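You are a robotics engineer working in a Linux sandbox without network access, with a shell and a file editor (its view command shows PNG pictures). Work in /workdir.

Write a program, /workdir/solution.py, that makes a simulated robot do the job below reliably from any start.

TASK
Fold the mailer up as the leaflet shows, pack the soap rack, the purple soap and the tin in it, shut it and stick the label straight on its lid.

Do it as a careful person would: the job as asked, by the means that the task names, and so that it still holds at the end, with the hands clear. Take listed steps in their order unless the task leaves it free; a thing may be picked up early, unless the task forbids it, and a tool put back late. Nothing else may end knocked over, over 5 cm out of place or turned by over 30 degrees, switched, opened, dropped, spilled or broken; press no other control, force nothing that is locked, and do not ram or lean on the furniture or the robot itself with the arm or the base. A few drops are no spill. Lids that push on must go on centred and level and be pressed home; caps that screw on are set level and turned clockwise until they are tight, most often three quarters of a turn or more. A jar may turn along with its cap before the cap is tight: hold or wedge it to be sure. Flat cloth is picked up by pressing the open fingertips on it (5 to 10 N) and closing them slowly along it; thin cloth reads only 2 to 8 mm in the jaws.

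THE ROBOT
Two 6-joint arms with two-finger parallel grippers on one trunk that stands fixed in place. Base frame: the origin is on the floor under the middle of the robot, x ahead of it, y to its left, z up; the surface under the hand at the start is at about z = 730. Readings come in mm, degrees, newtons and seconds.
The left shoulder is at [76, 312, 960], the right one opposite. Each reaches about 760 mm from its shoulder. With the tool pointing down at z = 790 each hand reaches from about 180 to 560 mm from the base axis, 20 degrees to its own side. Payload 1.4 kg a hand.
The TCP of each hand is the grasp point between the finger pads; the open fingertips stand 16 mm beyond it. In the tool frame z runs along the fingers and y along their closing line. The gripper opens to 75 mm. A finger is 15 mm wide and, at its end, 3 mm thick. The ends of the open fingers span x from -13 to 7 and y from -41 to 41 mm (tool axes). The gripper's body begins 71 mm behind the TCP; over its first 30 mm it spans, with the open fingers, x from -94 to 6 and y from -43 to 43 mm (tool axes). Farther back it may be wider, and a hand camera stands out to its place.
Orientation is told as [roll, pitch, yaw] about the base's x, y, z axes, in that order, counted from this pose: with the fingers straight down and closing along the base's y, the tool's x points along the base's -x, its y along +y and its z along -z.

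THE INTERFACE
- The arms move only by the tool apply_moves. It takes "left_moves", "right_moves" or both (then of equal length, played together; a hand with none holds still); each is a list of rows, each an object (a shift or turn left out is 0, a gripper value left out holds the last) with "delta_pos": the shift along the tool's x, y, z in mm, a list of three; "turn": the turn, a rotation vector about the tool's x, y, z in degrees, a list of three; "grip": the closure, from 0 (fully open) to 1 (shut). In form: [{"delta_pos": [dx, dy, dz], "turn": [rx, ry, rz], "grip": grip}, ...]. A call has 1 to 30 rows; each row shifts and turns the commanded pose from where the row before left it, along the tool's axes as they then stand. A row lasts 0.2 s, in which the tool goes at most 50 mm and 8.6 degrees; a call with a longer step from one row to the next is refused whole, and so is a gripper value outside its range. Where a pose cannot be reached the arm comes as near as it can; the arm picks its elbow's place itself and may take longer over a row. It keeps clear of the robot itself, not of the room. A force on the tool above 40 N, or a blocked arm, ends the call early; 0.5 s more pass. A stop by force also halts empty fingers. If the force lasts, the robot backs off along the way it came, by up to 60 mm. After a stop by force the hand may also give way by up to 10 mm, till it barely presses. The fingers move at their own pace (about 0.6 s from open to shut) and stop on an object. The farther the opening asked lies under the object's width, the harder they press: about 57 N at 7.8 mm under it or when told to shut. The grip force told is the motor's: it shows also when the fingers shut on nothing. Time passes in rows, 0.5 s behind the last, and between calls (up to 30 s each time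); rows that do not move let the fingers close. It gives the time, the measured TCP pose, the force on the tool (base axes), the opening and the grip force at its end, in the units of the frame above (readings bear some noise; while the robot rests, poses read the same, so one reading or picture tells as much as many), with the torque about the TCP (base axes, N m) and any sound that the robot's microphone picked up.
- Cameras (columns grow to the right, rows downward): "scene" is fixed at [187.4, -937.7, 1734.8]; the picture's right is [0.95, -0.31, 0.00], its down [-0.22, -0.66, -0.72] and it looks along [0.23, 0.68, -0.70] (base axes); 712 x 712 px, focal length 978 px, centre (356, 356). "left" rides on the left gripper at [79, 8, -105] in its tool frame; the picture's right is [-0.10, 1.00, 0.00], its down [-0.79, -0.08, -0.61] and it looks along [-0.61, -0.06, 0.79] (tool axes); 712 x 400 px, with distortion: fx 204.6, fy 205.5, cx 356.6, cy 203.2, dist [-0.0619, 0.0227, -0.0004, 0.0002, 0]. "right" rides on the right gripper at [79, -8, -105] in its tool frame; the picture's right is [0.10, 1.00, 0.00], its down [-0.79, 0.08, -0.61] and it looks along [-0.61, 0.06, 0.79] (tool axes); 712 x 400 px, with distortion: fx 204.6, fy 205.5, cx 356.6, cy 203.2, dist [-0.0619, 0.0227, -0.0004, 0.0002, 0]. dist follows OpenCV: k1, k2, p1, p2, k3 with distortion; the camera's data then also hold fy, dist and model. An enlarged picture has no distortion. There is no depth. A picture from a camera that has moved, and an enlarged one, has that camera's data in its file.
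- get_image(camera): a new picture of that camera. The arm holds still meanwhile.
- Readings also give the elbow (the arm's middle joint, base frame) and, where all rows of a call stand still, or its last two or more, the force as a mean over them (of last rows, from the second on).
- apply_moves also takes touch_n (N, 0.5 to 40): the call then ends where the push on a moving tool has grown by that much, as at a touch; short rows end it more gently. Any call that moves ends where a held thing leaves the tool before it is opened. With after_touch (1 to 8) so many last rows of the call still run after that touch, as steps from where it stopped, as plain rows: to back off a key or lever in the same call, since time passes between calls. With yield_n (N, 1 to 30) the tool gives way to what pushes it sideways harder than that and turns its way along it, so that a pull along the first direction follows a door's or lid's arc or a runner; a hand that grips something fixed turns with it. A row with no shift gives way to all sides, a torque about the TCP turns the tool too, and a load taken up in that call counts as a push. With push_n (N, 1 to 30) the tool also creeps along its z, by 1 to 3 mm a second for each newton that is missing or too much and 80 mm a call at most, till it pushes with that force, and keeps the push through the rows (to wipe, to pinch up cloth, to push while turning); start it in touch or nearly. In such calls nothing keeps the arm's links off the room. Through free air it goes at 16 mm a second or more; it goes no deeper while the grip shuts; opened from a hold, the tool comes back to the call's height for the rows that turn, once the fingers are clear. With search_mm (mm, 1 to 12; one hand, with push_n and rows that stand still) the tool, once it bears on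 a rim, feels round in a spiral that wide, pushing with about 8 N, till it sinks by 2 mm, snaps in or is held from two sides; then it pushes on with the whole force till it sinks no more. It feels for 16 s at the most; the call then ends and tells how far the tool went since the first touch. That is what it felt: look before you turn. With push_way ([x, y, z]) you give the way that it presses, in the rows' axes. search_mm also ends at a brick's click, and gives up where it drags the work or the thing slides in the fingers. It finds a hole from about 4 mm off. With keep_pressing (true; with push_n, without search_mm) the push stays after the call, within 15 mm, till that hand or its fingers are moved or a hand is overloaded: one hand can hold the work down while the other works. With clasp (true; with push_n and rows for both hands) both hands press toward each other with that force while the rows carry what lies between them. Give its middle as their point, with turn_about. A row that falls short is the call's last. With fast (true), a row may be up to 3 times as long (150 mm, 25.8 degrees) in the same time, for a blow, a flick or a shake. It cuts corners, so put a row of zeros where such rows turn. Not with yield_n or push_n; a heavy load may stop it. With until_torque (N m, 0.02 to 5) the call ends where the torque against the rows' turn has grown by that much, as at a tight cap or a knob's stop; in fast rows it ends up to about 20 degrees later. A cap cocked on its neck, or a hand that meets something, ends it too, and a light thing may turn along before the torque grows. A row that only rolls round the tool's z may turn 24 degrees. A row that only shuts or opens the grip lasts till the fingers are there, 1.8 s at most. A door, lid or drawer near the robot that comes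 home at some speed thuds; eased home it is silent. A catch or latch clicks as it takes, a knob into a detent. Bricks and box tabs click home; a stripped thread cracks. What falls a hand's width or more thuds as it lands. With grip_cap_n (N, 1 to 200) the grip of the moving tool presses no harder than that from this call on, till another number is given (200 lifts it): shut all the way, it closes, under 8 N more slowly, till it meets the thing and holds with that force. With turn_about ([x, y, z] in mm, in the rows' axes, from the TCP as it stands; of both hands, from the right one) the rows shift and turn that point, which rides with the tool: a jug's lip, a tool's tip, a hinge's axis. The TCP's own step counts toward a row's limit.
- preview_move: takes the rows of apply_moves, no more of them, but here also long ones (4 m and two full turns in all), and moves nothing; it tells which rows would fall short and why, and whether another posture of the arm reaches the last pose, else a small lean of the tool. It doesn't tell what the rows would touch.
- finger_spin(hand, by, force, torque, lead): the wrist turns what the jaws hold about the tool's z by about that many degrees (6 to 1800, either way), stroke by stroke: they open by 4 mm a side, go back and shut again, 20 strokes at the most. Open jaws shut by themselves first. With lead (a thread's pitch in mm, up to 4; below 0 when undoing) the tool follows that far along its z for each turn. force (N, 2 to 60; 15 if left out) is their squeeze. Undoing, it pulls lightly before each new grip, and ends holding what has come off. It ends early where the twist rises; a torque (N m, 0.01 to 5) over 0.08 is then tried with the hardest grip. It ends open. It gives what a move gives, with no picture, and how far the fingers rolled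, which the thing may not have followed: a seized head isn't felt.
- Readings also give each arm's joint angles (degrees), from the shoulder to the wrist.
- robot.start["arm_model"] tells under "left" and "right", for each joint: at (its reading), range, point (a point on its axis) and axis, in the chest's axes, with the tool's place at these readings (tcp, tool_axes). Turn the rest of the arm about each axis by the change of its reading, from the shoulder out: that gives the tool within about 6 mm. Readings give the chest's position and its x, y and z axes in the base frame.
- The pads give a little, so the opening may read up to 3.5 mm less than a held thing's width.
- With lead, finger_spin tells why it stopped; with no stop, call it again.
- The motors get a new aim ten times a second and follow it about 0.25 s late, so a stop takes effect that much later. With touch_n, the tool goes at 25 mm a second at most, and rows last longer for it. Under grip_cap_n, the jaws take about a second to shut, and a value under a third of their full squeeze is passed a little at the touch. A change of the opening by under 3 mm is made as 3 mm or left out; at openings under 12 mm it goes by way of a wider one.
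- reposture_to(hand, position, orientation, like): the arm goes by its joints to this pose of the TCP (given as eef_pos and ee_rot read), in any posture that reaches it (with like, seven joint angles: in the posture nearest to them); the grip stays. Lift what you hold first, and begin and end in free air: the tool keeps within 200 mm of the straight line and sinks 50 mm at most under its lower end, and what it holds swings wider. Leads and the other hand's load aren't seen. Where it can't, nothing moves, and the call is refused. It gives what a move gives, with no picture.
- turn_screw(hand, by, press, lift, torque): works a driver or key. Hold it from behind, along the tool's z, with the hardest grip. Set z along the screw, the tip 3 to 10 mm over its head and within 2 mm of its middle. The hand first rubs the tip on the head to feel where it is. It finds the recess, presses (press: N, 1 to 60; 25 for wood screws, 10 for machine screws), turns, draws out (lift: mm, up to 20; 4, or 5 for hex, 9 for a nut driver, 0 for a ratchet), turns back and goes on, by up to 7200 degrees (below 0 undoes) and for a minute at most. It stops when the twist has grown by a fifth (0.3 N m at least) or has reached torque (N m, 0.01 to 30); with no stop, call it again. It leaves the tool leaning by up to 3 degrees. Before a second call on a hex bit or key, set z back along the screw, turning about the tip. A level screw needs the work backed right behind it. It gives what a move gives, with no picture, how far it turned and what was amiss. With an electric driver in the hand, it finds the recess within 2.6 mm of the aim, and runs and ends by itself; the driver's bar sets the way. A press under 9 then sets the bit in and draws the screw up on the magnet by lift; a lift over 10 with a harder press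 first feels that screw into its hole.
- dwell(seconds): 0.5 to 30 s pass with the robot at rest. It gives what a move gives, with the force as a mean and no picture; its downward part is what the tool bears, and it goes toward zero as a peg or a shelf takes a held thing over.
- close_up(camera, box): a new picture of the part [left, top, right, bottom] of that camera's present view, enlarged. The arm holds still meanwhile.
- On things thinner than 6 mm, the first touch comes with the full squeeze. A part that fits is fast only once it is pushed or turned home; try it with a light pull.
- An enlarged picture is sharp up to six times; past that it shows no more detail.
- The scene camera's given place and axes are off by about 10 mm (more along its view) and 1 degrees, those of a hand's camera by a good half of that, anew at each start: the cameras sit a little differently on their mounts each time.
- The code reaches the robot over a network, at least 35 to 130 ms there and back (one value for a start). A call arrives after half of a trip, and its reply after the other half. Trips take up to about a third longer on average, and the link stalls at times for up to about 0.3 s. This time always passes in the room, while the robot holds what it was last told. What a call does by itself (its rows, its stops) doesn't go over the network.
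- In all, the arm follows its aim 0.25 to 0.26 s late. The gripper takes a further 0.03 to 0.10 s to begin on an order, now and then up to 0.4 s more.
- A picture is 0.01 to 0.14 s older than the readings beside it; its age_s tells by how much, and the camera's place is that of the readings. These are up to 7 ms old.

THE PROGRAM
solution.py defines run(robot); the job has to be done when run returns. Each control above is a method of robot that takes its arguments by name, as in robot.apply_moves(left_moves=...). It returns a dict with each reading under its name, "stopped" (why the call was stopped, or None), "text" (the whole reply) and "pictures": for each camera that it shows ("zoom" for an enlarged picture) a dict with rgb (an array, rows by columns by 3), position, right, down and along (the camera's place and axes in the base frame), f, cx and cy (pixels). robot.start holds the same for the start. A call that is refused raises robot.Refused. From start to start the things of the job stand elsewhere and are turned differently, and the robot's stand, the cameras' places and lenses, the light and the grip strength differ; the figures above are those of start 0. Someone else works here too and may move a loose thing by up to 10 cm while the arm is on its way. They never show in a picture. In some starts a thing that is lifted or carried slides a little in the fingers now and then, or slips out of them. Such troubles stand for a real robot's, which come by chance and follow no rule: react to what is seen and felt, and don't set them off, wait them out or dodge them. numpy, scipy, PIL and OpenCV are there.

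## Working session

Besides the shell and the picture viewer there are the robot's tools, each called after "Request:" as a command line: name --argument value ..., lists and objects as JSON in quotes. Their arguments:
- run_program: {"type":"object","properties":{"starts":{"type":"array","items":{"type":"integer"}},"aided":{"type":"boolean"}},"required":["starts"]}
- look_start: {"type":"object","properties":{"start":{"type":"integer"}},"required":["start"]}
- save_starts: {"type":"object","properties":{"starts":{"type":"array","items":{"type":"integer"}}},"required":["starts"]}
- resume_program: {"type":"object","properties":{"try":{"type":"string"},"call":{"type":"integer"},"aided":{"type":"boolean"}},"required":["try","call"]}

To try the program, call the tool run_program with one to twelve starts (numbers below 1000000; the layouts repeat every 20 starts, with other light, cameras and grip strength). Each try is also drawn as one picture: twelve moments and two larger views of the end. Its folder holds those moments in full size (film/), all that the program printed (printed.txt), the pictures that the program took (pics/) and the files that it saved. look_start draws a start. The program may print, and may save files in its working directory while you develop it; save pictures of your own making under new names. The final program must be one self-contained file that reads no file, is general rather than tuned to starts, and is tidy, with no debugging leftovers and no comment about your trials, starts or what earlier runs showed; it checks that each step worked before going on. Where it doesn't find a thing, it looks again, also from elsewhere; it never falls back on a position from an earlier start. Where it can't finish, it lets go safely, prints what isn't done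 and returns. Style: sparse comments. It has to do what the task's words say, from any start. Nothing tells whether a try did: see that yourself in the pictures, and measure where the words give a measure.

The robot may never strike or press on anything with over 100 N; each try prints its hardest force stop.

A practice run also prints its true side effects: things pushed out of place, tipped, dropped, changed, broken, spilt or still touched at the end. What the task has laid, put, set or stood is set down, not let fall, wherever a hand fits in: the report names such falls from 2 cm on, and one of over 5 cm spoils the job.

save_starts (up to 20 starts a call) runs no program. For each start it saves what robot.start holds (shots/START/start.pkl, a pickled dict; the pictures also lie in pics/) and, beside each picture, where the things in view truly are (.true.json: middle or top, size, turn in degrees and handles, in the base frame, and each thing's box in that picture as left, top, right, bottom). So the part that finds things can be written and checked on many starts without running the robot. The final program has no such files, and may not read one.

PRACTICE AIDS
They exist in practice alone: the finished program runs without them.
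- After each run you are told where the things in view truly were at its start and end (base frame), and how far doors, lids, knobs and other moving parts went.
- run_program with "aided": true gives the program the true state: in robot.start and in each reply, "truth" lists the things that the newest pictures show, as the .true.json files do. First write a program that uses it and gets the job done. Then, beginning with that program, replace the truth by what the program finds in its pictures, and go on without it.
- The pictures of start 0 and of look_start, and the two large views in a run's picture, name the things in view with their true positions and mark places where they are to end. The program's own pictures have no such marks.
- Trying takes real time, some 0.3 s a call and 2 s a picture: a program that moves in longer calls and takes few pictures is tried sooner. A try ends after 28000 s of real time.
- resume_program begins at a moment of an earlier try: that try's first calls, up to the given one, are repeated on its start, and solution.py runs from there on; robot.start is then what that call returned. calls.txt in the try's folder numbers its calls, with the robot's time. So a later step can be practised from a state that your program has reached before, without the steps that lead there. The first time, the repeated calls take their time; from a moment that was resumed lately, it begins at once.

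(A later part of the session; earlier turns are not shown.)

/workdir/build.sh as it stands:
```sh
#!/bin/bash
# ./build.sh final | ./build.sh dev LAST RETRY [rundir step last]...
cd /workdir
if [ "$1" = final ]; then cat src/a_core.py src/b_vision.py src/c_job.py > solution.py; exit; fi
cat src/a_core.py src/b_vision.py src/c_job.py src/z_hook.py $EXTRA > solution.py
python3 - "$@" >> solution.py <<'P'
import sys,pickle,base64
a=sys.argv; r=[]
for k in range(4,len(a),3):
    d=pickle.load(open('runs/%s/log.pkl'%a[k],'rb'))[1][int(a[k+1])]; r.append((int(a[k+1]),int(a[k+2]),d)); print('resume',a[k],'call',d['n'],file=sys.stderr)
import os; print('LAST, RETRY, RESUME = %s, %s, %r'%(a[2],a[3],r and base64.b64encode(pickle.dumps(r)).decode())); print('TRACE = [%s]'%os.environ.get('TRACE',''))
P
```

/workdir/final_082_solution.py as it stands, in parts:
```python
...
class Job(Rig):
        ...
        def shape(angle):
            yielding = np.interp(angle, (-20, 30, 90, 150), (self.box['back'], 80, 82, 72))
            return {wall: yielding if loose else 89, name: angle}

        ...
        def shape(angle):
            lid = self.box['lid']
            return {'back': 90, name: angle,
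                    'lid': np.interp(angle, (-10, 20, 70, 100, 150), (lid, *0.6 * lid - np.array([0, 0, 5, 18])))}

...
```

```bash
cd /workdir && sed -n '1,/def scoop/p' src/c_job.py
```

```text
# ---------------------------------------------------------------- hand poses in the mailer's frame

def straddle(s, y, z, jaws, lean, tilt):
    """Open jaws across a side wall, the inner fingertip at (0, y, z)."""
    R = rot(0, -tilt, 0) @ tool(0, lean, -90 * s)
    return tip_at([0, s * y, z] + R[:, 1] * s * jaws / 2, R, jaws)


def astride(x, z, tilt, jaws, force):
    """Jaws open from front to back, the rear fingertip at (x, 0, z)."""
    M = rot(0, -tilt, 0)
    return tip_at([x, 0, z] - M[:, 0] * jaws / 2, M @ tool(90, 32, -90), jaws).pushing(up(-force))


def on_flap(lid, flap, r, tilt, force, jaws=None):
    """The front fingertip on the tuck flap, r from its crease; the rear one just behind the lid."""
    F = frames({'back': 90, 'lid': lid, 'flap': flap})
    contact, way, normal = on(F['flap'], 202.5 + r, 0, -1.4), rot(0, -tilt, 0)[:, 0], F['lid'][0][:, 2]
    ridge = on(F['lid'], 203.5, 0, -1.4) - contact
    jaws = jaws or max(ridge @ way, ridge @ normal / (way @ normal))
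    return astride(*(contact + way * jaws)[::2], tilt, jaws, force)


def label_grip(x, y, z, jaws=0):
    """Fingers pointing ahead and down, one above the other."""
    return tip_at((x, y, z), rot(0, 38, 0) @ rot(0, 0, -8) @ tool(90, 90, 0), jaws)


def in_air(t):
    """The mailer between two hands: the front wall is bent and let back, then the back wall."""
    keys = ('front', 'back', 'lid', 'left wing', 'x', 'y', 'z', 'yaw', 'pitch', 'roll')
    stages = [(8, 0, 0, 4, 432, -62, 880, 34, 26, 13), (35, 30, 15, 6, 402, -85, 840, 24, 20, 3),
              (90, 35, 5, 4, 365, -94, 830, 17, -7, 0), (151, 34, 0, 3, 335, -94, 830, 10, -33, 0),
              (90, 60, 0, 6, 365, -85, 840, 17, 0, 0), (72, 105, -15, 5, 355, -94, 850, 11, 17, -2),
              (62, 157, -43, 7, 355, -95, 850, 7, 37, -2), (88, 86, -38, -9, 369, -95, 840, 21, -2, 0)]
    return {key: np.interp(t, range(len(stages)), values) for key, values in zip(keys, zip(*stages))}


def lying(x, y, yaw, z=TABLE):
    return {'x': x, 'y': y, 'z': z, 'yaw': yaw}


def apart(a, b):
    return np.hypot(a['x'] - b['x'], a['y'] - b['y'])


def placed(aim, state):
    R, p = placing(state)
    return Aim(p + R @ aim.p, R @ aim.R, aim.jaws, R @ aim.push)


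# ---------------------------------------------------------------- the job

class Item(NamedTuple):
    top: Thing
    width: float
    height: float
    turns: bool = True

    @property
    def feet(self):
        return self.height - self.top.panels['base'].thick


VIEWS = {'left': [(360, -20, 900, 0, 0, 0), (420, 20, 830, -90, 30, 45), (340, 20, 830, -90, 45, -90),
                  (460, 20, 830, -90, 45, -90), (460, 20, 790, 30, 45, 45), (380, -20, 830, 60, 45, 0),
                  (380, 20, 830, 60, 45, -90), (370, 20, 955, 0, 22, 0)],
         'right': [(360, -120, 900, 0, 0, 0), (340, -160, 880, -90, 30, 45), (460, -160, 830, -90, 45, 90),
                   (460, -20, 880, -60, 30, -45), (460, -120, 830, 30, 15, 45), (460, -70, 880, 90, 30, -45),
                   (340, -160, 830, 90, 45, 45), (370, -160, 955, 0, 22, 0)]}
GOODS = {'soap rack': Item(block(75, 49, 6, (2, -1, -1)), 50, 16),
         'purple soap': Item(block(67, 45, 16, (0, -2, 2)), 46, 17),
         'tin': Item(disc(48, 16, (3, -1, -1.2)), 49, 17, turns=False)}
LABEL = block(75, 60, 0.3, (0, 0, 2.5))
BOARD, FEEDER, LID = TABLE + 12, TABLE + 75.3, TABLE + 71.8
LABEL_PLACE = (0, -21)
LOOSE = {'back': 3, 'lid': 8, 'flap': 6, 'left wing': 6, 'right wing': 6}
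FLAT = {'x': 20, 'y': 20, 'z': 1.5, 'yaw': 10}


class Job(Rig):
    def __init__(self, robot):
        super().__init__(robot)
        self.box = lying(400, -50, 0)
        self.cameras = self.edge = self.grasps = self.packed = self.label = None
        self.holder = self.tie = None  # the hand that is to hold the mailer, and its pose while it does
        self.stack, self.clicks_before, self.doubts = 3, {}, {}

    def at(self, aim):
        return placed(aim, self.box)

    def way(self, *vector):
        return placing(self.box)[0] @ vector

    def travel(self, hand, aim, hold=1):
        if np.linalg.norm(np.c_[aim.p, 50 * aim.R] - np.c_[self.arms[hand].goal.p, 50 * self.arms[hand].goal.R]) > 3:
            self.swing({hand: aim}, hold)

    def rest(self, *hands):
        self.swing({hand: tip_at((300, SIDE[hand] * 330, 950), DOWN) for hand in hands})

    # ---- looking

    def view(self, hand, thing=None, state=None, margin=30):
        """The camera's whole picture, or the part round a thing, enlarged."""
        arm = self.arms[hand]
        if thing is None:
            return View(arm, self.robot.get_image(camera=hand)['pictures'][hand])
        R, p = stacked(thing, state, thing.index)
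        camera = self.cameras[hand]
        camera.joints = arm.flexed
        camera.p, camera.R = camera.pose(arm.errors)
        uv = camera.pixels(p + turned(R, thing.rim))
        pad = margin * camera.focal[0] / np.linalg.norm(p - camera.p, axis=1).min()
        low, high = np.maximum(uv.min(0) - pad, 0), np.minimum(uv.max(0) + pad, [712, 400])
        if (high - low < 20).any() or (high - low > [500, 280]).any():
            return self.view(hand)
        return View(arm, self.robot.close_up(camera=hand, box=[*map(int, low), *map(int, high)])['pictures']['zoom'])

    def track(self):
        """The mailer goes where the hand that holds it has gone."""
        if self.tie:
            pose = self.arms[self.holder].pose
            turn = yaw_of(pose.R @ self.tie.R.T)
            x, y, _ = pose.p + rot(0, 0, turn) @ (placing(self.box)[1] - self.tie.p)
            self.box.update(x=x, y=y, yaw=self.box['yaw'] + turn)
            self.tie = pose

    def perch(self, hand, x, y):
        level = lying(self.box['x'], self.box['y'], np.clip(self.box['yaw'], -20, 20))
        return placed(tip_at((x, SIDE[hand] * y, 225), tool(0, 22, 0)), level)

    def measure(self, view, state, creases):
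        spread = {**FLAT, **LOOSE}
        state = refine(view, CARD, search(view, CARD, state, 12, 4, 4), spread, (6, 4))
        for name, span in creases.items():
            state = scan(view, CARD, state, name, span)
        state = refine(view, CARD, state, {**spread, **dict.fromkeys(creases, 6)})
        return {**state, 'z': TABLE}, quality(view, CARD, state)

    def expect(self, creases):
        """Notes for the next look each crease's likely angle, and by how much it may be off."""
        for name, (angle, span) in creases.items():
            self.box[name], self.doubts[name] = angle, span

    def look(self, hand, **creases):
        """Measures the mailer from above, and those creases anew that may have moved by the given angles."""
        creases.update(self.doubts)
        for x, y in ((-30, 90), (-45, 150), (-10, 40)):
            self.travel(hand, self.perch(hand, x, y), hold=2)
            self.track()
            view = self.view(hand, CARD, self.box)
            state, score = self.measure(view, self.box, creases)
            if score < 0.6 and not self.tie:
                view = self.view(hand)
                guess = search(view, CARD, self.box, 144, 45, 8)
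                state, score = max((state, score), self.measure(view, guess, creases), key=lambda fit: fit[1])
            if score > 0.45:
                self.box, self.doubts = state, {}
                return view
        raise Unfinished('the mailer cannot be made out')

    def glance(self, hand, thing, state):
        """A thing's place as seen from where the hand is; None if it no longer lies about where it lay."""
        view = self.view(hand)
        seen = refine(view, thing, search(view, thing, state, 30, 6, 3), {'x': 10, 'y': 10, 'yaw': 4}, (5, 3, 2))
        found, expected = support(view, thing, seen, 2)
        return seen if found > 0.3 * expected and apart(seen, state) < 15 else None

    def confirm(self, hand, thing, state):
        seen = self.glance(hand, thing, state)
        if seen is None:
            raise Setback('the thing to be taken has been moved')
        return seen

    def find(self, hand, thing, guess, span, turn, stands, heights):
        """Seeks a thing from each of the stands in turn; it may lie at any of the heights."""
        def best(view, states):
            spread = {'x': 20, 'y': 20, 'z': 1, 'yaw': 20 if turn else 0.01}
            fits = [refine(view, thing, search(view, thing, {**state, 'z': z}, 18, min(turn, 12), 3), spread)
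                    for state in states for z in heights]
            return max(fits, key=partial(quality, view, thing))

        for stand in stands:
            self.travel(hand, stand, hold=2)
            view = self.view(hand)
            state = best(view, candidates(view, thing, {**guess, 'z': heights[0]}, span, turn, 6, 6))
            view = self.view(hand, thing, state)
            state = best(view, [state])
            if quality(view, thing, state) > 0.7:
                return state
        return None

    def calibrate(self):
        """Looks at the flat blank from many sides to learn where the hands truly are."""
        self.cameras = {hand: View(arm, self.robot.start['pictures'][hand]) for hand, arm in self.arms.items()}
        sightings = []
        self.rest(*SIDE)
        for hand, stands in VIEWS.items():
            for stand in stands:
                self.travel(hand, tip_at(stand[:3], tool(*stand[3:])), hold=2)
                view = self.view(hand)
                state = search(view, CARD, self.box, *((40, 8, 8) if sightings else (150, 70, 10)))
                state = refine(view, CARD, state, {'x': 60, 'y': 60, 'z': 40, 'roll': 10, 'pitch': 10, 'yaw': 15},
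                               (20, 14, 8, 5, 3, 2, 1.5))
                if quality(view, CARD, state) > 0.55:
                    sightings.append((view, state))
                    errors, self.box, misfit = calibrate(sightings, lying(state['x'], state['y'], state['yaw']))
                    for name, arm in self.arms.items():
                        arm.errors = errors[name]
            self.rest(hand)
        if min(sum(view.hand == hand for view, _ in sightings) for hand in SIDE) < 4 or misfit > 1.4:
            raise Setback('the views of the blank disagree')
        view = sightings[0][0]
        view.p, view.R = view.pose(errors[view.hand])
        self.edge = table_edge(view, self.box['x'])
        before = self.box
        self.look('left')
        if apart(self.box, before) > 12:
            raise Setback('the blank has been moved')

    # ---- front and back wall

    def over_edge(self):
        """How far the table's edge lies in front of the mailer's middle."""
        return (placing(self.box)[1] - [self.edge[0], 0, 0]) @ rot(0, 0, self.edge[1])[:, 0]

    def drag(self):
        """Two fingers behind the side walls draw the blank's front wall over the table's edge."""
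        def fingers(x, y, z, *states, push=ZERO):
            return {hand: [placed(tip_at((x, s * y, z), tool(0, 30, 0)).pushing(push), state) for state in states]
                    for hand, s in SIDE.items()}

        self.look('left')
        if 32 < self.over_edge() < 52 and abs(self.box['yaw'] - self.edge[1]) < 6:
            return
        start = np.array([self.box[key] for key in ('x', 'y', 'yaw')])
        end = np.array([self.edge[0] + 40 + 80 * np.tan(np.radians(self.edge[1])), -80, self.edge[1]])
        self.go(fingers(68, 135, 70, self.box), by_joints=True)
        self.confirm('right', CARD, self.box)
        self.go(fingers(68, 135, 16, self.box), **EXACT)
        self.go(fingers(68, 135, 3, self.box, push=up(-3)), step=5, gain=0.8)
        self.go(fingers(55, 127, 3, *(lying(*k) for k in np.linspace(start, end, 7)), push=(-2, 0, -3)),
                step=10, turn=3, gain=0.8)
        self.box.update(lying(*end + [8, 0, 0]))
        self.go(fingers(60, 135, 60, self.box), step=15)
        self.look('right')
        if not 28 < self.over_edge() < 58:
            raise Setback('the blank is not at the edge')

    def pinches(self, hand):
        return 1.2 < self.arms[hand].width < 4.5

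    def pinched(self, hand, name):
        if not self.pinches(hand):
            raise Setback(f'the {hand} hand does not hold the {name}')

    def see_saw(self):
        """Pressing the overhang down lifts the lid, so that its left wing can be pinched."""
        pivot = np.array([-self.over_edge(), 0, 0])
        finger = tip_at((-98, -25, 2.8), tool(90, 10, 180))
        wing = pinch(frames({'left wing': 26}), 'left wing', 0, 0, -98, -1)
        wing = wing._replace(p=on(frames({})['left wing'], 160, 104))
        wing = self.at(wing.turned(rot(0, -18, 0), pivot).moved(up(2)))
        beside = wing.moved(wing.R[:, 2] * [-85, -85, 0]).opened(75)
        self.go({'right': [self.at(finger.moved(up(50)))], 'left': [beside.moved(up(50))]}, by_joints=True)
        self.go({'right': [self.at(finger.moved(up(10)))], 'left': [beside]})
        arc = [tip_at(pivot + rot(0, -a, 0) @ (finger.tip - pivot), finger.R) for a in (0, 9, 18)]
        self.move('right', *map(self.at, arc), step=4, **EXACT)
        self.move('left', wing.opened(75), step=10, **EXACT)
        self.move('left', wing, hold=4, gain=0.8)
        self.pinched('left', 'wing')
        self.move('right', self.at(finger.moved(up(60))), self.at(finger.moved([40, -130, 150])))

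    def hand_over(self):
        """Lifts the blank by the wing and gives its front wall to the right hand."""
        wing, front = ('left wing', 160, 107, -96, -1), ('front', -100, -45, 32, 1)
        left = self.arms['left']
        self.travel('right', tip_at((380, -230, 1020), tool(30, 15, 30)))
        self.move('left', left.goal.turned(rot(0, 12, 0), left.goal.p).moved([30, 0, 40]),
                  pinch(frames(in_air(0)), *wing), step=12, turn=4, hold=2)
        self.pinched('left', 'wing')
        view, state = self.view('right'), {**in_air(0), 'front': 0, 'z': in_air(0)['z'] - 6}
        spread = {'x': 20, 'y': 20, 'z': 10, 'roll': 5, 'pitch': 5, 'yaw': 8, 'back': 2, 'lid': 2, 'left wing': 3}
        state = refine(view, CARD, search(view, CARD, state, 30, 12, 6), spread, (12, 8, 5, 3, 2, 1.5))
        if quality(view, CARD, state) < 0.4:
            raise Setback('the blank does not hang as it should')
        F = frames(state)
        R, p = F['left wing']
        (x, y, _), along = (left.pose.p - p) @ R, left.pose.R[:, 2] @ R
        self.grasps = {'left': ('left wing', x, y, np.degrees(np.arctan2(along[1], along[0])), -1), 'right': front}
        aim = pinch(frames({**state, 'front': 4}), *front).opened(75)
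        self.travel('right', aim.back(70).moved([0, -60, 0]))
        self.move('right', aim.back(70))
        self.move('right', aim, step=10, gain=0.8)
        self.move('right', aim.opened(0), hold=4, gain=0)
        self.pinched('right', 'front wall')

    def bend_walls(self):
        """Card springs back, so each wall is bent as far as it goes and kept there."""
        for a, b, seconds in ((0, 1, 0), (1, 3, 5), (3, 6, 5), (6, 7, 0)):
            stages = [frames(in_air(t)) for t in np.linspace(a, b, (b - a) * 6 + 1)]
            self.go({hand: [pinch(F, *grasp) for F in stages[a > 0:]] for hand, grasp in self.grasps.items()},
                    step=15, turn=7, hold=0, chunk=3, settle=3, gain=0.8)
            for hand in SIDE:
                self.pinched(hand, 'mailer')
            if seconds:
                self.wait(seconds)
        wing = self.arms['left'].goal.opened(75)
        self.move('left', wing, hold=3, gain=0.8)
        self.move('left', wing.back(70), wing.back(110).moved([-20, 0, 30]).opened(0))
        self.box = {**lying(400, -80, 0), 'front': 88, 'back': 72, 'lid': -27}
        self.set_down('right', pinch(frames(self.box), *self.grasps['right']))
        self.look('left', back=15, lid=15)
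        if self.box['back'] < 55:
            raise Unfinished('the back wall does not stay up')

    def set_down(self, hand, aim):
        self.move(hand, aim.moved(up(20)), step=12, turn=4, **EXACT)
        self.move(hand, aim, aim.pushing(up(-9)), step=5, gain=0.8)
        self.pinched(hand, 'front wall')
        self.holder, self.tie = hand, aim

    def carry(self, x, y, yaw):
        self.track()
        pose, origin = self.arms[self.holder].pose, placing(self.box)[1]
        aim = pose.turned(rot(0, 0, yaw - self.box['yaw']), origin).moved([x, y, TABLE] - origin)
        self.move(self.holder, pose.moved(up(20)), step=12, turn=4, hold=0)
        self.box.update(x=x, y=y, yaw=yaw)
        self.set_down(self.holder, aim)
        self.look(OTHER[self.holder])

    def take_front(self, hand):
        """Pinches the front wall; the other hand lets it go."""
        s, other = SIDE[hand], self.holder if self.tie else None
        if other == hand:
            return
        aim = pinch(frames(self.box), 'front', -104, s * 42, -s * 47, s)
        self.travel(hand, aim.moved(self.way(0, s * 40, 70)).opened(22))
        self.move(hand, aim.moved(self.way(0, s * 10, 35)).opened(22), aim.opened(22), step=12, **EXACT)
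        self.move(hand, aim, hold=4, gain=0.8)
        self.pinched(hand, 'front wall')
        self.track()
        self.holder, self.tie = hand, self.arms[hand].pose
        if other:
            away = self.arms[other].goal.moved(ZERO).opened(26)
            self.move(other, away, hold=3)
            self.move(other, away.back(65), step=15, hold=2)
            self.rest(other)
        self.move(hand, aim.pushing(up(-9)), gain=0)

    # ---- ears, side walls, flap and wings

    def sweep(self, hand, name, shape, finger, start, end, seconds):
        """Pushes an ear or wing round its crease, along its normal and just hard enough to keep it moving."""
        angle, force = start, 1
        for _ in range(30):
            aim = min(angle + 18, end)
            normal = frames(shape((angle + aim) / 2))[name][0][:, 2]
            self.move(hand, self.at(finger(aim).pushing(normal * force)), step=20, turn=8, hold=0, gain=0)
            self.track()
            pose, (R, p) = self.arms[hand].pose, placing(self.box)
            gained = bent_by(frames(shape(angle)), name, (pose.tip + FINGERS @ pose.R.T - p) @ R)
            if gained is None:
                break
            angle += gained
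            if angle > end - 5:
                break
            force = np.clip(force + 0.075 * np.clip(aim - angle - 4, -16, 16), 0, 9)
        self.wait(seconds)
        back = [self.at(finger(a)) for a in (125, 100, 75) if a < angle] or [self.arms[hand].goal]
        self.move(hand, *back, back[-1].moved(self.way(0, SIDE[hand] * 55, 50)), step=10)
        return angle

    def ear(self, hand, wall):
        s, end, name = SIDE[hand], 1 if wall == 'back' else -1, f'{hand} {wall} ear'
        loose = wall == 'back' and self.box['back'] < 84

        def shape(angle):
            yielding = np.interp(angle, (-20, 30, 90, 150), (self.box['back'], 80, 82, 72))
            return {wall: yielding if loose else 89, name: angle}

        def finger(angle):
            R = tool(72 * s, 32, s * (end * np.interp(angle, (0, 150), (-5, 22 if end > 0 else 10)) - 90))
            return behind(frames(shape(angle)), name, 63.5 if end > 0 else -79.5, s * 108, R, False)

        start = finger(-20).moved([end * (14 if loose else 7), 0, 0])
        self.travel(hand, self.at(start.moved([0, s * 60, 70])))
        self.move(hand, self.at(start), **EXACT)
        self.expect({name: (60, 60), 'back': (self.box['back'], 15 if loose else 3)})
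        self.sweep(hand, name, shape, finger, -25, 152 if end > 0 else 162, 3)
        self.look(hand)
        if self.box[name] < 66:
            raise Setback(f'the {name} is not folded in')

    def jaws(self, hand, *rows):
        return [self.at(straddle(SIDE[hand], *row)) for row in rows]

    def scoop(self, hand):
```

```bash
cd /workdir && sed -n '/def lock_back/,/def plan/p' src/c_job.py
```

```text
    def lock_back(self):
        """Draws the back wall upright by the wing, till its ear catches under the side wall's top."""
        def wing(back):
            return pinch(frames({**self.box, 'back': back, 'left wing': 2}), 'left wing', 160, 107, -113, -1)

        front, ahead = self.arms['right'].goal, self.way(1, 0, 0)
        start = wing(self.box['back']).opened(50)
        self.travel('left', start.back(75).moved(up(25)))
        self.move('left', start.back(45), start, step=15, gain=0.8)
        self.move('left', start.opened(0), hold=4, gain=0.8)
        self.pinched('left', 'wing')
        self.move('left', *map(wing, np.linspace(self.box['back'], 90, 4)), step=8, gain=0.8)
        for force in (1.5, 3):
            self.go({'left': [wing(92).pushing(-force * ahead)], 'right': [front.pushing(force * ahead + up(-9))]},
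                    hold=3, gain=0)
        self.go({'left': [wing(88)], 'right': [front.pushing(up(-9))]}, gain=0)
        self.move('left', wing(88).opened(50), hold=3, gain=0)
        self.move('left', wing(88).opened(50).back(55), wing(88).back(60).moved(up(40)))
        self.box['back'] = 84
        self.look('left', back=15, lid=12)
        if self.box['back'] < 85:
            raise Setback('the back wall does not lock')

    def flap(self):
        """Bends the lid back and the tuck flap in, but not square: its spring is what keeps the lid shut."""
        def grasp(**angles):
            return pinch(frames({**before, **angles}), 'flap', 246, -40, 135, 1)

        before = dict(self.box)
        lid, start = before['lid'], before['flap']
        self.expect({'lid': (lid, 24), 'flap': (45, 54)})
        self.travel('right', grasp().back(55).opened(75))
        self.move('right', grasp().opened(75), step=15, gain=0.8)
        self.move('right', grasp(), hold=4, gain=0.8)
        self.pinched('right', 'tuck flap')
        self.move('right', *(grasp(lid=np.interp(u, (0.2, 1), (lid, -70)), flap=start + (120 - start) * u)
                             for u in np.linspace(0, 1, 13)[1:]), step=15, turn=7, hold=0, chunk=4, **EXACT)
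        self.wait(3)
        eased = grasp(lid=-45, flap=70)
        self.move('right', grasp(lid=-62, flap=97), eased, step=15, turn=7)
        self.move('right', eased.opened(37), hold=3)
        self.move('right', eased.back(70).opened(37))
        self.expect({'lid': (-37, 15), 'flap': (68, 30)})
        self.look('right')
        if self.box['flap'] < 52:
            raise Setback('the tuck flap springs back too far')

    def wing(self, hand):
        """Bends a wing till it rests square to the lid; otherwise it would land on the side wall."""
        s, name, end = SIDE[hand], hand + ' wing', 159

        def shape(angle):
            lid = self.box['lid']
            return {'back': 90, name: angle,
                    'lid': np.interp(angle, (-10, 20, 70, 100, 150), (lid, *0.6 * lid - np.array([0, 0, 5, 18])))}

        def finger(angle):
            yaw, lean, toward, y = (np.interp(angle, (0, 30, 60, 85, 120, 150), values) for values in (
                (30, 30, 30, 30, 35, 40), (58, 52, 44, 42, 44, 48), (100, 72, 45, 35, 40, 45),
                (108, 108, 108, 112, 114, 114)))
            return behind(frames(shape(angle)), name, 162, s * y, tool(s * yaw, lean, -s * toward), True)

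        for _ in range(4):
            before = self.box[name]
            start = min(before - 25, 50)
            self.travel(hand, self.at(finger(start).moved([-30, s * 100, 60])))
            self.move(hand, self.at(finger(start).moved([0, s * 60, 25])), self.at(finger(start)), **EXACT)
            self.expect({name: (50, 54)})
            reached = self.sweep(hand, name, shape, finger, start + 15, end, 5)
            self.expect({name: (max(before, reached * 2 / 3 - 15), 36)})
            self.look(hand, lid=12)
            if self.box[name] > 86.5:
                return
            end += 4 * (reached > end - 10)
        raise Unfinished(f'the {name} springs back too far')

    def release(self):
        hand, grasp = self.holder, self.arms[self.holder].goal.moved(ZERO)
        self.track()
        self.holder = self.tie = None
        self.move(hand, grasp)
        self.move(hand, grasp.opened(22), hold=3)
        self.move(hand, grasp.moved(up(45)).opened(22), grasp.moved([-20, SIDE[hand] * 60, 90]).opened(22), step=15)
        self.rest(hand)

    # ---- packing, shutting and labelling

    def contents(self):
        """The colours on a grid inside the mailer."""
        view = self.look('left')
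        grid = np.array([on(placing(self.box), x, y, 25) for x in range(-21, 36, 4) for y in range(-57, 36, 4)])
        return np.nan_to_num([view.sample(grid, tint) for tint in np.eye(3)])

    def pack(self, name):
        good = GOODS[name]
        if self.packed is None:
            self.packed = self.contents()
        stands = [tip_at((430, 255, 910), tool(0, 10, 0), 75), tip_at((480, 220, 930), tool(0, 20, 30), 75),
                  tip_at((370, 150, 960), tool(0, 15, 0), 75)]
        item = self.find('left', good.top, lying(450, 250, 0), 204, 90 * good.turns, stands,
                         (BOARD + good.feet, TABLE + good.feet))
        if item:
            self.put_in(name, {**item, 'yaw': (item['yaw'] + 150) % 180 - 150})
        contents = self.contents()
        change = contents - self.packed
        if (np.abs(change - np.median(change)).max(0) > 0.4).mean() < 0.12:
            raise Setback(f'the {name} ' + ('does not show in the mailer' if item else 'cannot be found'))
        self.packed, self.stack = contents, self.stack + good.height

    def put_in(self, name, item):
        def lean(z):
            """Keeps the gripper between the front wall and the tuck flap."""
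            return tool(0, np.interp(z, (3, 20, 37, 55, 66), (28, 30, 35, 42, 43)), 0)

        def over(x, y, z, jaws=0):
            return self.at(tip_at((x + 6, y, z + 3), lean(z), jaws))

        good = GOODS[name]
        wide = good.width
        aim = placed(tip_at((6, 0, 3 - good.feet), lean(self.stack), wide + 20), item)
        self.travel('left', aim.moved(up(70)))
        self.move('left', aim.moved(up(22)), **EXACT)
        self.confirm('left', good.top, item)
        self.move('left', aim, step=8, gain=0.8)
        self.move('left', aim.opened(0), hold=6, gain=0, grip_cap_n=15)
        self.holds(name, wide)
        self.move('left', aim.moved(up(60)).opened(0), step=15)
        self.travel('left', over(-40, 150, 112))
        self.move('left', over(-40, 0, 108), over(0, 0, 95), hold=2)
        seen = self.glance('left', CARD, self.box)
        if seen:
            self.box = seen
        else:
            self.move('left', over(-40, 0, 130))
            self.look('left')
            self.move('left', over(-40, 0, 130), over(0, 0, 95))
        self.holds(name, wide)
        shaft = [z for z in (66, 55, 37, 20) if z > self.stack + 8]
        self.move('left', over(1, 0, 88), **EXACT)
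        self.move('left', *(over(1, 0, z) for z in (*shaft, self.stack + 6)), step=8, chunk=4, **EXACT)
        self.move('left', over(1, 0, self.stack - 1), step=3, hold=2, gain=0)
        self.holds(name, wide)
        if self.arms['left'].pose.tip[2] > TABLE + self.stack + 16:
            self.move('left', *(over(0, 0, z) for z in shaft[::-1]), over(-40, 0, 108), over(-40, 150, 112), step=12)
            self.travel('left', aim.moved(up(60)).opened(0))
            self.move('left', aim.opened(0), step=8, gain=0.8)
            raise Setback(f'the {name} does not go down into the mailer')
        self.move('left', over(1, 0, self.stack, wide + 7), hold=3, gain=0, grip_cap_n=200)
        self.move('left', *(over(0, 0, z, wide + 7) for z in shaft[::-1]), over(-15, 0, 90, wide + 7),
                  over(-45, 0, 115, wide + 7), step=12)

    def holds(self, name, wide):
        if abs(self.arms['left'].width - wide + 1) > 4:
            raise Setback(f'the {name} is not in the fingers')

    def shut(self):
        """One finger bends the flap in while the other draws the lid on, till the flap is behind the front wall."""
        self.look('left', lid=12, flap=24)
        lid, flap = self.box['lid'], self.box['flap']
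        self.expect({'lid': (15, 60), 'flap': (90, 30)})
        self.move('left', self.at(tip_at((-45, 130, 200), tool(50, 27, -50), 72)),
                  self.at(on_flap(lid, flap - 30, 48, 20, 0, 72).moved([0, 110, 0])))
        self.move('left', self.at(on_flap(lid, flap - 25, 48, 20, 0, 72)), **EXACT)
        for angle, *row in ((lid + 3, flap + 10, 52, 20, 1, 72), (-27, 92, 50, 14, 2, 72), (-22, 104, 48, 8, 2.5, 72),
                            (-17, 119, 46, 0, 4, 72), (-17, 119, 46, 0, 4), (0, 114, 46, 0, 4), (15, 113, 45, 0, 4),
                            (30, 114, 44, 5, 4), (42, 118, 42, 12, 4), (50, 119, 41, 18, 4), (58, 118, 40, 22, 4)):
            angle = max(angle, min(lid, 30))
            self.move('left', self.at(on_flap(angle, *row)), step=8, hold=1 if angle < 30 else 8, gain=0.4)
        for row in ((5, 89, 18, 47, 6), (3, 84, 13, 48, 6), (1, 81, 8, 56, 6), (0, 80, 6, 66, 6), (-2, 75, 6, 66, 8),
                    (-4, 70, 6, 66, 10)):
            self.move('left', self.at(astride(*row)), step=5, hold=2, gain=0.4)
        self.wait(3)
        self.move('left', *(self.at(astride(-4, z, 6, 66, 0)) for z in (71, 150, 215)), step=8)
        self.expect({'lid': (48, 24), 'flap': (100, 24)})
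        view = self.look('left')
        self.box['lid'] = lid_ajar(view, self.box) or self.box['lid']
        flap_end = on(frames({key: self.box[key] for key in ('back', 'lid', 'flap')})['flap'], 265, 0)
        if flap_end[0] < -56 and self.box['lid'] < 60:
            raise Setback('the flap has not gone in')

    def press_lid(self):
        def finger(lid, force=0):
            point = on(frames({'back': 90, 'lid': lid})['lid'], 186, 0, -1.4)
            return self.at(tip_at(point, tool(90, 10, -90)).pushing(up(-force)))

        for _ in range(4):
            self.travel('left', finger(50).moved(up(70)))
            self.move('left', finger(50).moved(up(22)), **EXACT)
            for lid, force in ((52, 0), (62, 1), (72, 2), (82, 3), (91, 5), (91, 10)):
                self.move('left', finger(lid, force), step=6, hold=2, gain=0.3)
            self.wait(3)
            self.move('left', finger(91), finger(91).moved(up(75)), step=8)
            if not self.ajar():
                return
        raise Setback('the lid does not stay shut')

    def ajar(self):
        self.box.update(lid=90, flap=90)
        angle = lid_ajar(self.look('left'), self.box)
        self.box['lid'] = angle or 90
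        return angle is not None

    def take_label(self):
        """Lifts the end that overhangs the feeder, pinches it and peels the label off."""
        stands = [tip_at((430, -385, 950), tool(0, 10, 0), 75), tip_at((470, -330, 980), tool(0, 15, -30), 75)]
        self.rest('left')
        label = self.find('right', LABEL, lying(450, -390, 0), 132, 40, stands, [FEEDER])
        if label is None:
            raise Unfinished('the label cannot be found')

        def fingers(x, z, jaws=0):
            return placed(label_grip(x, 0, z, jaws), label)

        self.travel('right', fingers(-55, 40, 32), hold=2)
        label = self.confirm('right', LABEL, label)
        self.move('right', fingers(-50, -2, 32), step=12)
        self.move('right', fingers(-20, -2, 32), step=6)
        self.move('right', fingers(-20, 15, 32), step=4, hold=2)
        self.move('right', fingers(-20, 15), hold=4)
        self.move('right', *(fingers(x, z) for x, z in ((-16, 30), (-12, 45), (-12, 70))), step=5)

    def bring_label(self):
        """Holds the label over the lid and measures both in one picture."""
        aim = self.at(label_grip(LABEL_PLACE[0] - 12, LABEL_PLACE[1], 135))
        self.travel('right', aim)
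        self.move('right', aim, **EXACT)
        x, y, z = self.arms['right'].pose.tip + self.way(19, 0, -17)
        guess = {**lying(x, y, self.box['yaw'], z), 'pitch': 41}
        for point, R, span in (((70, 45, 245), tool(-85, 28, -60), 18), ((40, 70, 260), tool(-60, 25, -30), 30)):
            self.travel('left', self.at(tip_at(point, R, 75)), hold=2)
            view = self.view('left', CARD, self.box, 60)
            self.label = refine(view, LABEL, search(view, LABEL, guess, span, span - 6, 3),
                                {'x': 15, 'y': 15, 'z': 20, 'yaw': 10, 'pitch': 8, 'roll': 3})
            if quality(view, LABEL, self.label) > 0.55:
                self.box = refine(view, CARD, self.box, {'x': 6, 'y': 6, 'yaw': 2})
                return
        raise Setback('the label is not in the fingers')

    def lay_label(self):
        """Sets the label's far edge on the lid, lowers the rest and lets go while the left hand holds it down."""
        (x, y), label = LABEL_PLACE, self.label
        edge = on(placing(label), 37.5, 0)
        goal = placing(self.box)[1] + self.way(x + 36, y, LID - TABLE)
        aim = self.arms['right'].pose.turned(rot(0, 0, self.box['yaw'] - label['yaw']), edge).moved(goal - edge)
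        arm = aim.tip - goal
        self.move('right', aim.moved(up(10)), **EXACT)
        for angle in (0, 9, 18, 27, label['pitch'] - 12):
            lowered = aim.moved(rot(*self.way(0, -angle, 0)) @ arm - arm - up(2))
            self.move('right', lowered, step=5, gain=0.8, settle=1)
        self.travel('left', self.lid_finger(x + 32, y + 100).moved(up(60)))
        finger = self.dab(x + 25, y)
        self.move('right', lowered.opened(11), hold=3)
        self.move('right', *(lowered.moved(self.way(-dx, 0, dz)).opened(11) for dx, dz in ((6, -2), (26, -4), (41, 8))),
                  step=4)
        self.move('left', finger, finger.moved(self.way(0, 20, 30)), finger.moved(self.way(0, 100, 60)), step=12)
        self.move('right', lowered.moved(self.way(-45, -100, 60)))
        self.rest('right')

    def lid_finger(self, x, y):
        return self.at(tip_at((x, y, LID - TABLE), tool(-75, 38, -90)))

    def dab(self, x, y):
        finger = self.lid_finger(x, y)
        self.move('left', finger.moved(up(24)), **EXACT)
        self.move('left', finger, finger.pushing(up(-6)), step=5, hold=2, gain=0)
        return finger

    def press_label(self):
        x, y = LABEL_PLACE
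        self.look('left', lid=15)
        self.travel('left', self.lid_finger(x, y).moved(up(60)))
        for dx, dy in ((0, 0), (26, -18), (26, 18), (-26, 18), (-26, -18), (-28, 0)):
            finger = self.dab(x + dx, y + dy)
            self.move('left', finger, finger.moved(up(24)), step=8, hold=0)
        self.move('left', self.lid_finger(x - 28, y).moved(up(70)))

    def check_lid(self):
        if self.ajar():
            self.press_lid()
        view = self.view('left', CARD, self.box)
        guess = lying(*placing(self.box)[1][:2] + self.way(*LABEL_PLACE, 0)[:2], self.box['yaw'], LID - 2)
        label = refine(view, LABEL, search(view, LABEL, guess, 18, 12, 3), {'x': 10, 'y': 10, 'yaw': 10})
        if quality(view, LABEL, label) < 0.4:
            raise Unfinished('the label does not show on the lid')

    def plan(self):
```

```bash
cd /workdir && ls runs/086_start250008/pics | grep png | tail -36 | head -16 | tr '\n' ' '; cat > dev/sheet.py <<'P'
import sys,cv2,numpy as np
out,d,cols,W=sys.argv[1],sys.argv[2],int(sys.argv[3]),int(sys.argv[4]); H=int(W*0.5625)+1
tiles=[]
for n in sys.argv[5:]:
    im=cv2.imread('%s/pics/%s.png'%(d,n)); h,w=im.shape[:2]; k=min(W/w,H/h)
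    im=cv2.resize(im,(int(w*k),int(h*k)),interpolation=cv2.INTER_AREA)
    t=np.zeros((H,W,3),np.uint8); t[:im.shape[0],:im.shape[1]]=im
    cv2.putText(t,n,(4,18),0,0.6,(0,255,255),2); tiles.append(t)
while len(tiles)%cols: tiles.append(np.zeros_like(tiles[0]))
cv2.imwrite(out,np.vstack([np.hstack(tiles[i:i+cols]) for i in range(0,len(tiles),cols)]))
P
python3 dev/sheet.py dev/f2.png runs/086_start610012 3 480 184_zoom 204_zoom 248_zoom 255_zoom 265_zoom 285_zoom; tail -100 runs/086_start250008/calls.txt | head -52 | awk '{printf "%s:%s:%s ",$1,$2,substr($4,1,5)}'
```

```text
231_zoom.png 245_zoom.png 266_zoom.png 288_zoom.png 325_right.png 333_right.png 349_zoom.png 368_zoom.png 384_zoom.png 402_zoom.png 409_zoom.png 414_zoom.png 416_left.png 417_zoom.png 423_left.png 438_left.png 347:561.3:apply 348:562.3:apply 349:563.1:apply 350:563.9:apply 351:564.7:apply 352:565.5:apply 353:571.1:dwell 354:575.3:apply 355:577.7:apply 356:577.8:close 357:579.3:apply 358:581.5:apply 359:582.3:apply 360:583.2:apply 361:585.4:apply 362:587.2:apply 363:587.3:close 364:589.0:apply 365:590.6:apply 366:593.2:apply 367:596.4:apply 368:596.5:close 369:598.5:apply 370:598.5:get_i 371:599.5:close 372:602.8:apply 373:604.0:apply 374:605.0:apply 375:605.8:apply 376:605.9:get_i 377:607.5:apply 378:609.5:apply 379:611.0:apply 380:612.2:apply 381:613.4:apply 382:614.8:apply 383:616.4:apply 384:618.2:apply 385:621.4:apply 386:622.8:apply 387:624.4:apply 388:625.4:apply 389:626.7:apply 390:628.7:apply 391:628.8:get_i 392:629.8:close 393:631.3:apply 394:631.4:get_i 395:632.2:close 396:634.1:apply 397:634.2:get_i 398:635.2:close 
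```

View /workdir/dev/f2.png

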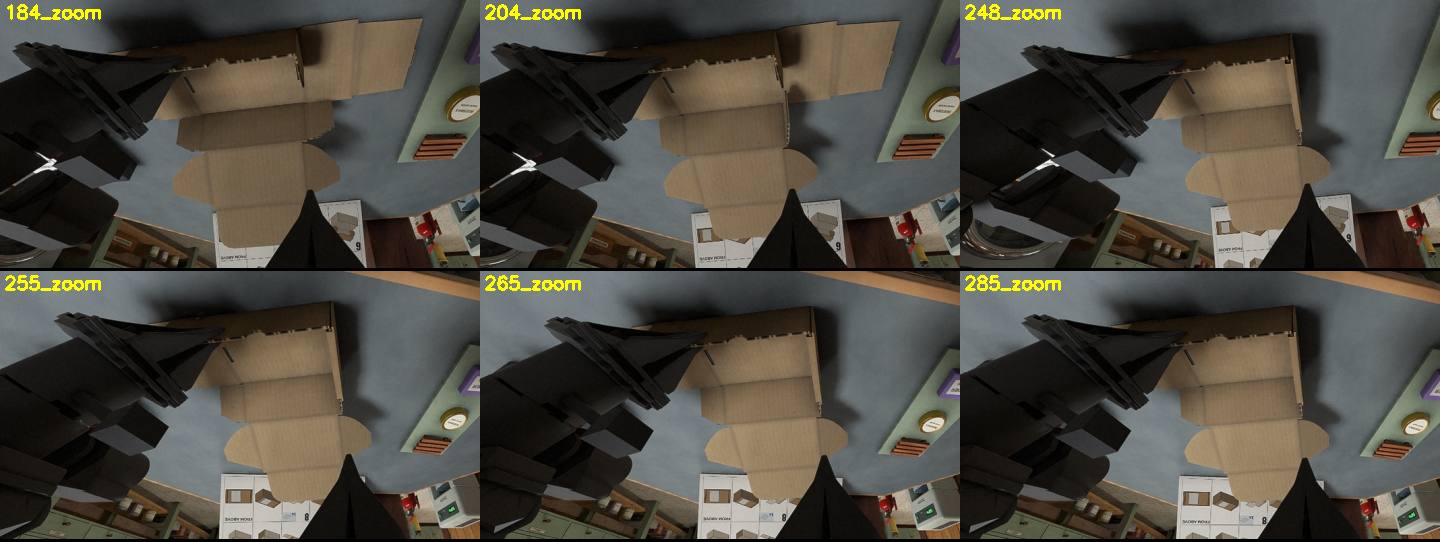

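```bash
cd /workdir && python3 dev/sheet.py dev/f1.png runs/086_start250008 3 520 416_left 417_zoom 423_left 438_left 439_zoom 442_zoom 445_zoom 447_zoom 444_left
```

```text
(no output)
```

View /workdir/dev/f1.png

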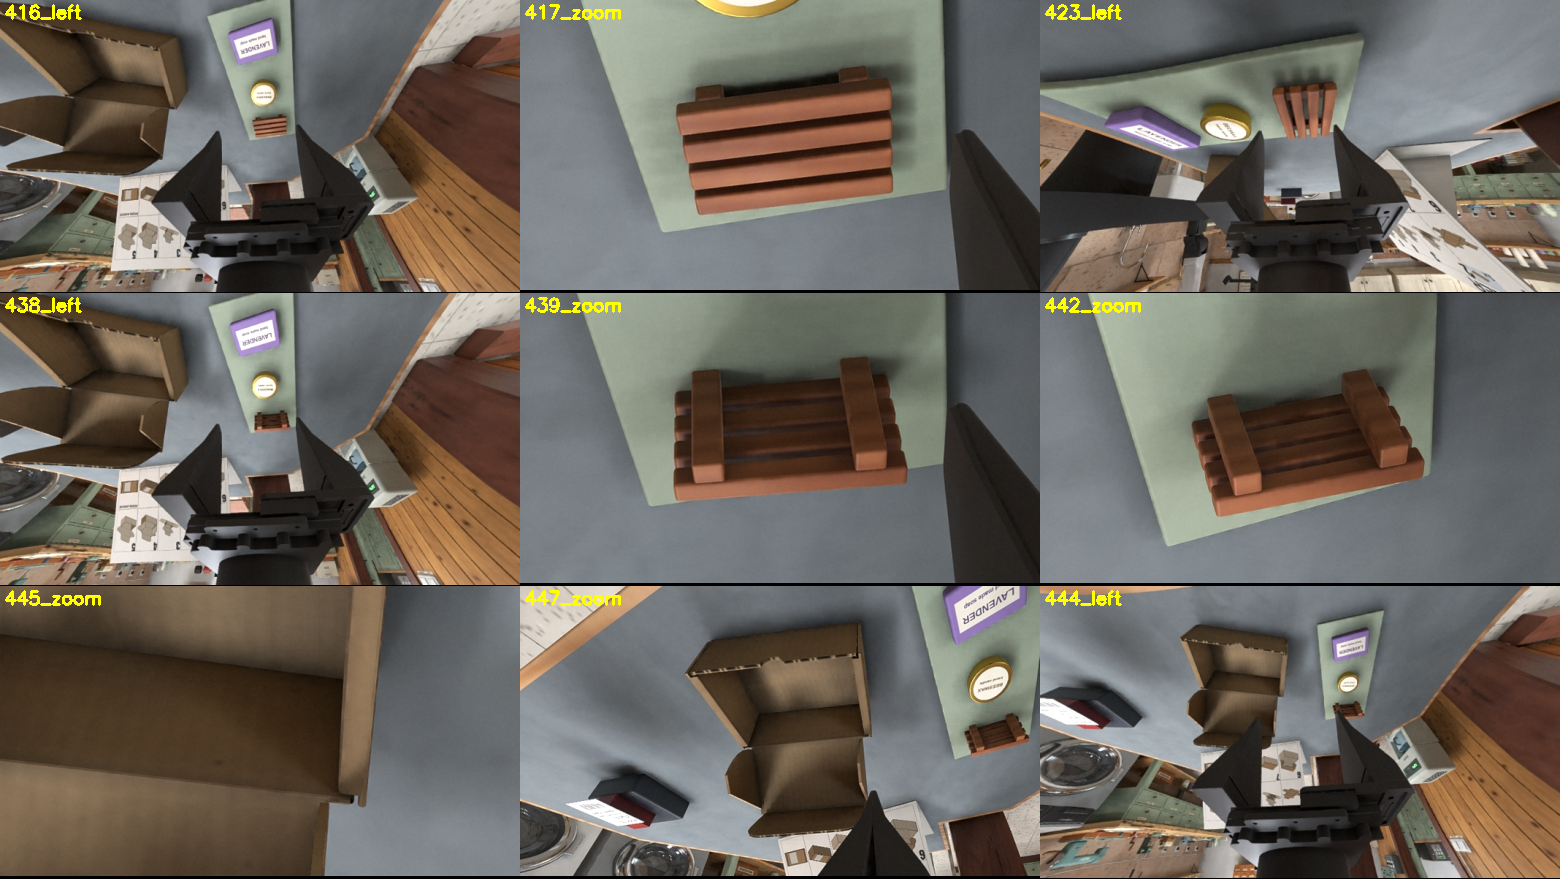

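```bash
cd /workdir && cat > dev/probe.py <<'P'
import numpy as np
def run(robot):
    s = robot.start
    for k in ('clock', 'left_eef_pos', 'left_ee_rot', 'left_width', 'left_gripper_force', 'left_ft_force', 'stopped'):
        print(k, s.get(k))
    r = robot.get_image(camera='left')
    for t in r.get('truth', []):
        if t['name'] in ('soap rack', 'mailer', 'mailer left lid wing', 'mailer lid', 'mailer back wall'):
            print({k: v for k, v in t.items() if k in ('name', 'centre', 'yaw', 'tilt', 'now', 'size')})
    robot.close_up(camera='left', box=[220, 100, 492, 300])
P
cp dev/probe.py solution.py
```

```text
(no output)
```

Request:
resume_program --try "086_start250008" --call 377 --aided true

```text
start 250008: the program ran to its end; ended at 608 s after 2 calls; force stops 0; side effects: sp board is still touched; picture: runs/087_start250008/film.png
truly, at the start (base frame, mm): mailer middle [418.0, -85.0, 731.0], turned -84.0 degrees; soap rack middle [563.0, 266.0, 750.0], turned -88.0 degrees; mailer inside top [422.0, -85.0, 733.0], turned -84.0 degrees; purple soap middle [394.0, 252.0, 750.0], turned -81.0 degrees; tin middle [479.0, 259.0, 750.0], turned -95.0 degrees; label middle [437.0, -385.0, 806.0], turned -100.0 degrees; mailer left inner wall middle [397.0, 106.0, 731.0], turned to -0.0 degrees (shut 90.0, open 0.0); mailer left wall top middle [401.0, 70.0, 731.0], turned to -0.0 degrees (shut 90.0, open 0.0); order board middle [479.0, 259.0, 736.0], turned -85.0 degrees; mailer left outer wall middle [405.0, 32.0, 731.0], turned to -0.0 degrees (shut 90.0, open 0.0); mailer front wall middle [339.0, -94.0, 731.0], turned to -0.0 degrees (shut 90.0, open 0.0); mailer left front ear middle [329.0, 5.0, 731.0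], turned to -0.0 degrees (shut 90.0, open 0.0); mailer right front ear middle [351.0, -193.0, 731.0], turned to -0.0 degrees (shut 90.0, open 0.0); mailer left back ear middle [485.0, 22.0, 731.0], turned to 0.0 degrees (shut 90.0, open 0.0); mailer right outer wall middle [431.0, -203.0, 731.0], turned to -0.0 degrees (shut 90.0, open 0.0); mailer right wall top middle [435.0, -240.0, 731.0], turned to -0.0 degrees (shut 90.0, open 0.0)
truly, at the end (base frame, mm): mailer middle [396.0, 38.0, 731.0], turned -105.0 degrees; soap rack middle [586.0, 267.0, 767.0], turned -91.0 degrees; mailer inside top [400.0, 37.0, 733.0], turned -105.0 degrees; purple soap middle [394.0, 252.0, 750.0], turned -81.0 degrees; tin middle [479.0, 259.0, 750.0], turned -95.0 degrees; label middle [437.0, -385.0, 806.0], turned -100.0 degrees; order board middle [479.0, 259.0, 736.0], turned -85.0 degrees; mailer left back ear middle [442.0, 108.0, 764.0], turned to 89.4 degrees (shut 90.0, open 0.0); mailer left outer wall middle [418.0, 118.0, 766.0], turned to 89.6 degrees (shut 90.0, open 0.0); mailer left inner wall middle [416.0, 111.0, 766.0], turned to 85.1 degrees (shut 90.0, open 0.0); mailer left wall top middle [417.0, 115.0, 800.0], turned to 94.3 degrees (shut 90.0, open 0.0); mailer left lid wing middle [466.0, 93.0, 849.0], turned to 90.1 degrees (shut 90.0, open 0.0); mailer back wall middle [440.0, 25.0, 766.0], turned to 89.6 degrees (shut 90.0, open 0.0); mailer lid middle [466.0, 18.0, 835.0], turned to -37.5 degrees (shut 90.0, open 0.0); label feeder middle [473.0, -392.0, 767.0], turned -100.0 degrees; mailer tuck flap middle [476.0, 15.0, 896.0], turned to 70.0 degrees (shut 90.0, open 0.0)
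truly, parts that move: mailer left inner wall turns from 90 (shut) to 0 (open) degrees: -0 at the start, -0 to 110.4 on the way, 85.1 at the end; mailer left wall top turns from 90 (shut) to 0 (open) degrees: -0 at the start, -0 to 100.1 on the way, 94.3 at the end; mailer left outer wall turns from 90 (shut) to 0 (open) degrees: -0 at the start, -1.8 to 90.4 on the way, 89.6 at the end; mailer front wall turns from 90 (shut) to 0 (open) degrees: -0 at the start, -4.6 to 140.1 on the way, 89.6 at the end; mailer left front ear turns from 90 (shut) to 0 (open) degrees: -0 at the start, -1.2 to 150.3 on the way, 89.4 at the end; mailer right front ear turns from 90 (shut) to 0 (open) degrees: -0 at the start, -9.4 to 157.4 on the way, 89.4 at the end; mailer left back ear turns from 90 (shut) to 0 (open) degrees: 0 at the start, -3.3 to 139.7 on the way, 89.4 at the end; mailer right outer wall turns from 90 (shut) to 0 (open) degrees: -0 at the start, -1.9 to 90.4 on the way, 89.6 at the end
clock 607.5
left_eef_pos [559.3, 268.1, 759.5]
left_ee_rot [3.1, -27.7, -91.7]
left_width 69.8
left_gripper_force 0.1
left_ft_force [-3.6, -1.2, 4.1]
stopped None
{'name': 'mailer', 'centre': [396.0, 38.0, 731.0], 'size': [166.0, 91.0, 3.0], 'yaw': -105.0, 'tilt': 0}
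{'name': 'soap rack', 'centre': [586.0, 267.0, 767.0], 'size': [76.0, 50.0, 16.0], 'yaw': -91.0, 'tilt': 90}
{'name': 'mailer left lid wing', 'centre': [466.0, 93.0, 849.0], 'now': 90.1}
{'name': 'mailer back wall', 'centre': [440.0, 25.0, 766.0], 'now': 89.6}
{'name': 'mailer lid', 'centre': [466.0, 18.0, 835.0], 'now': -37.5}
```

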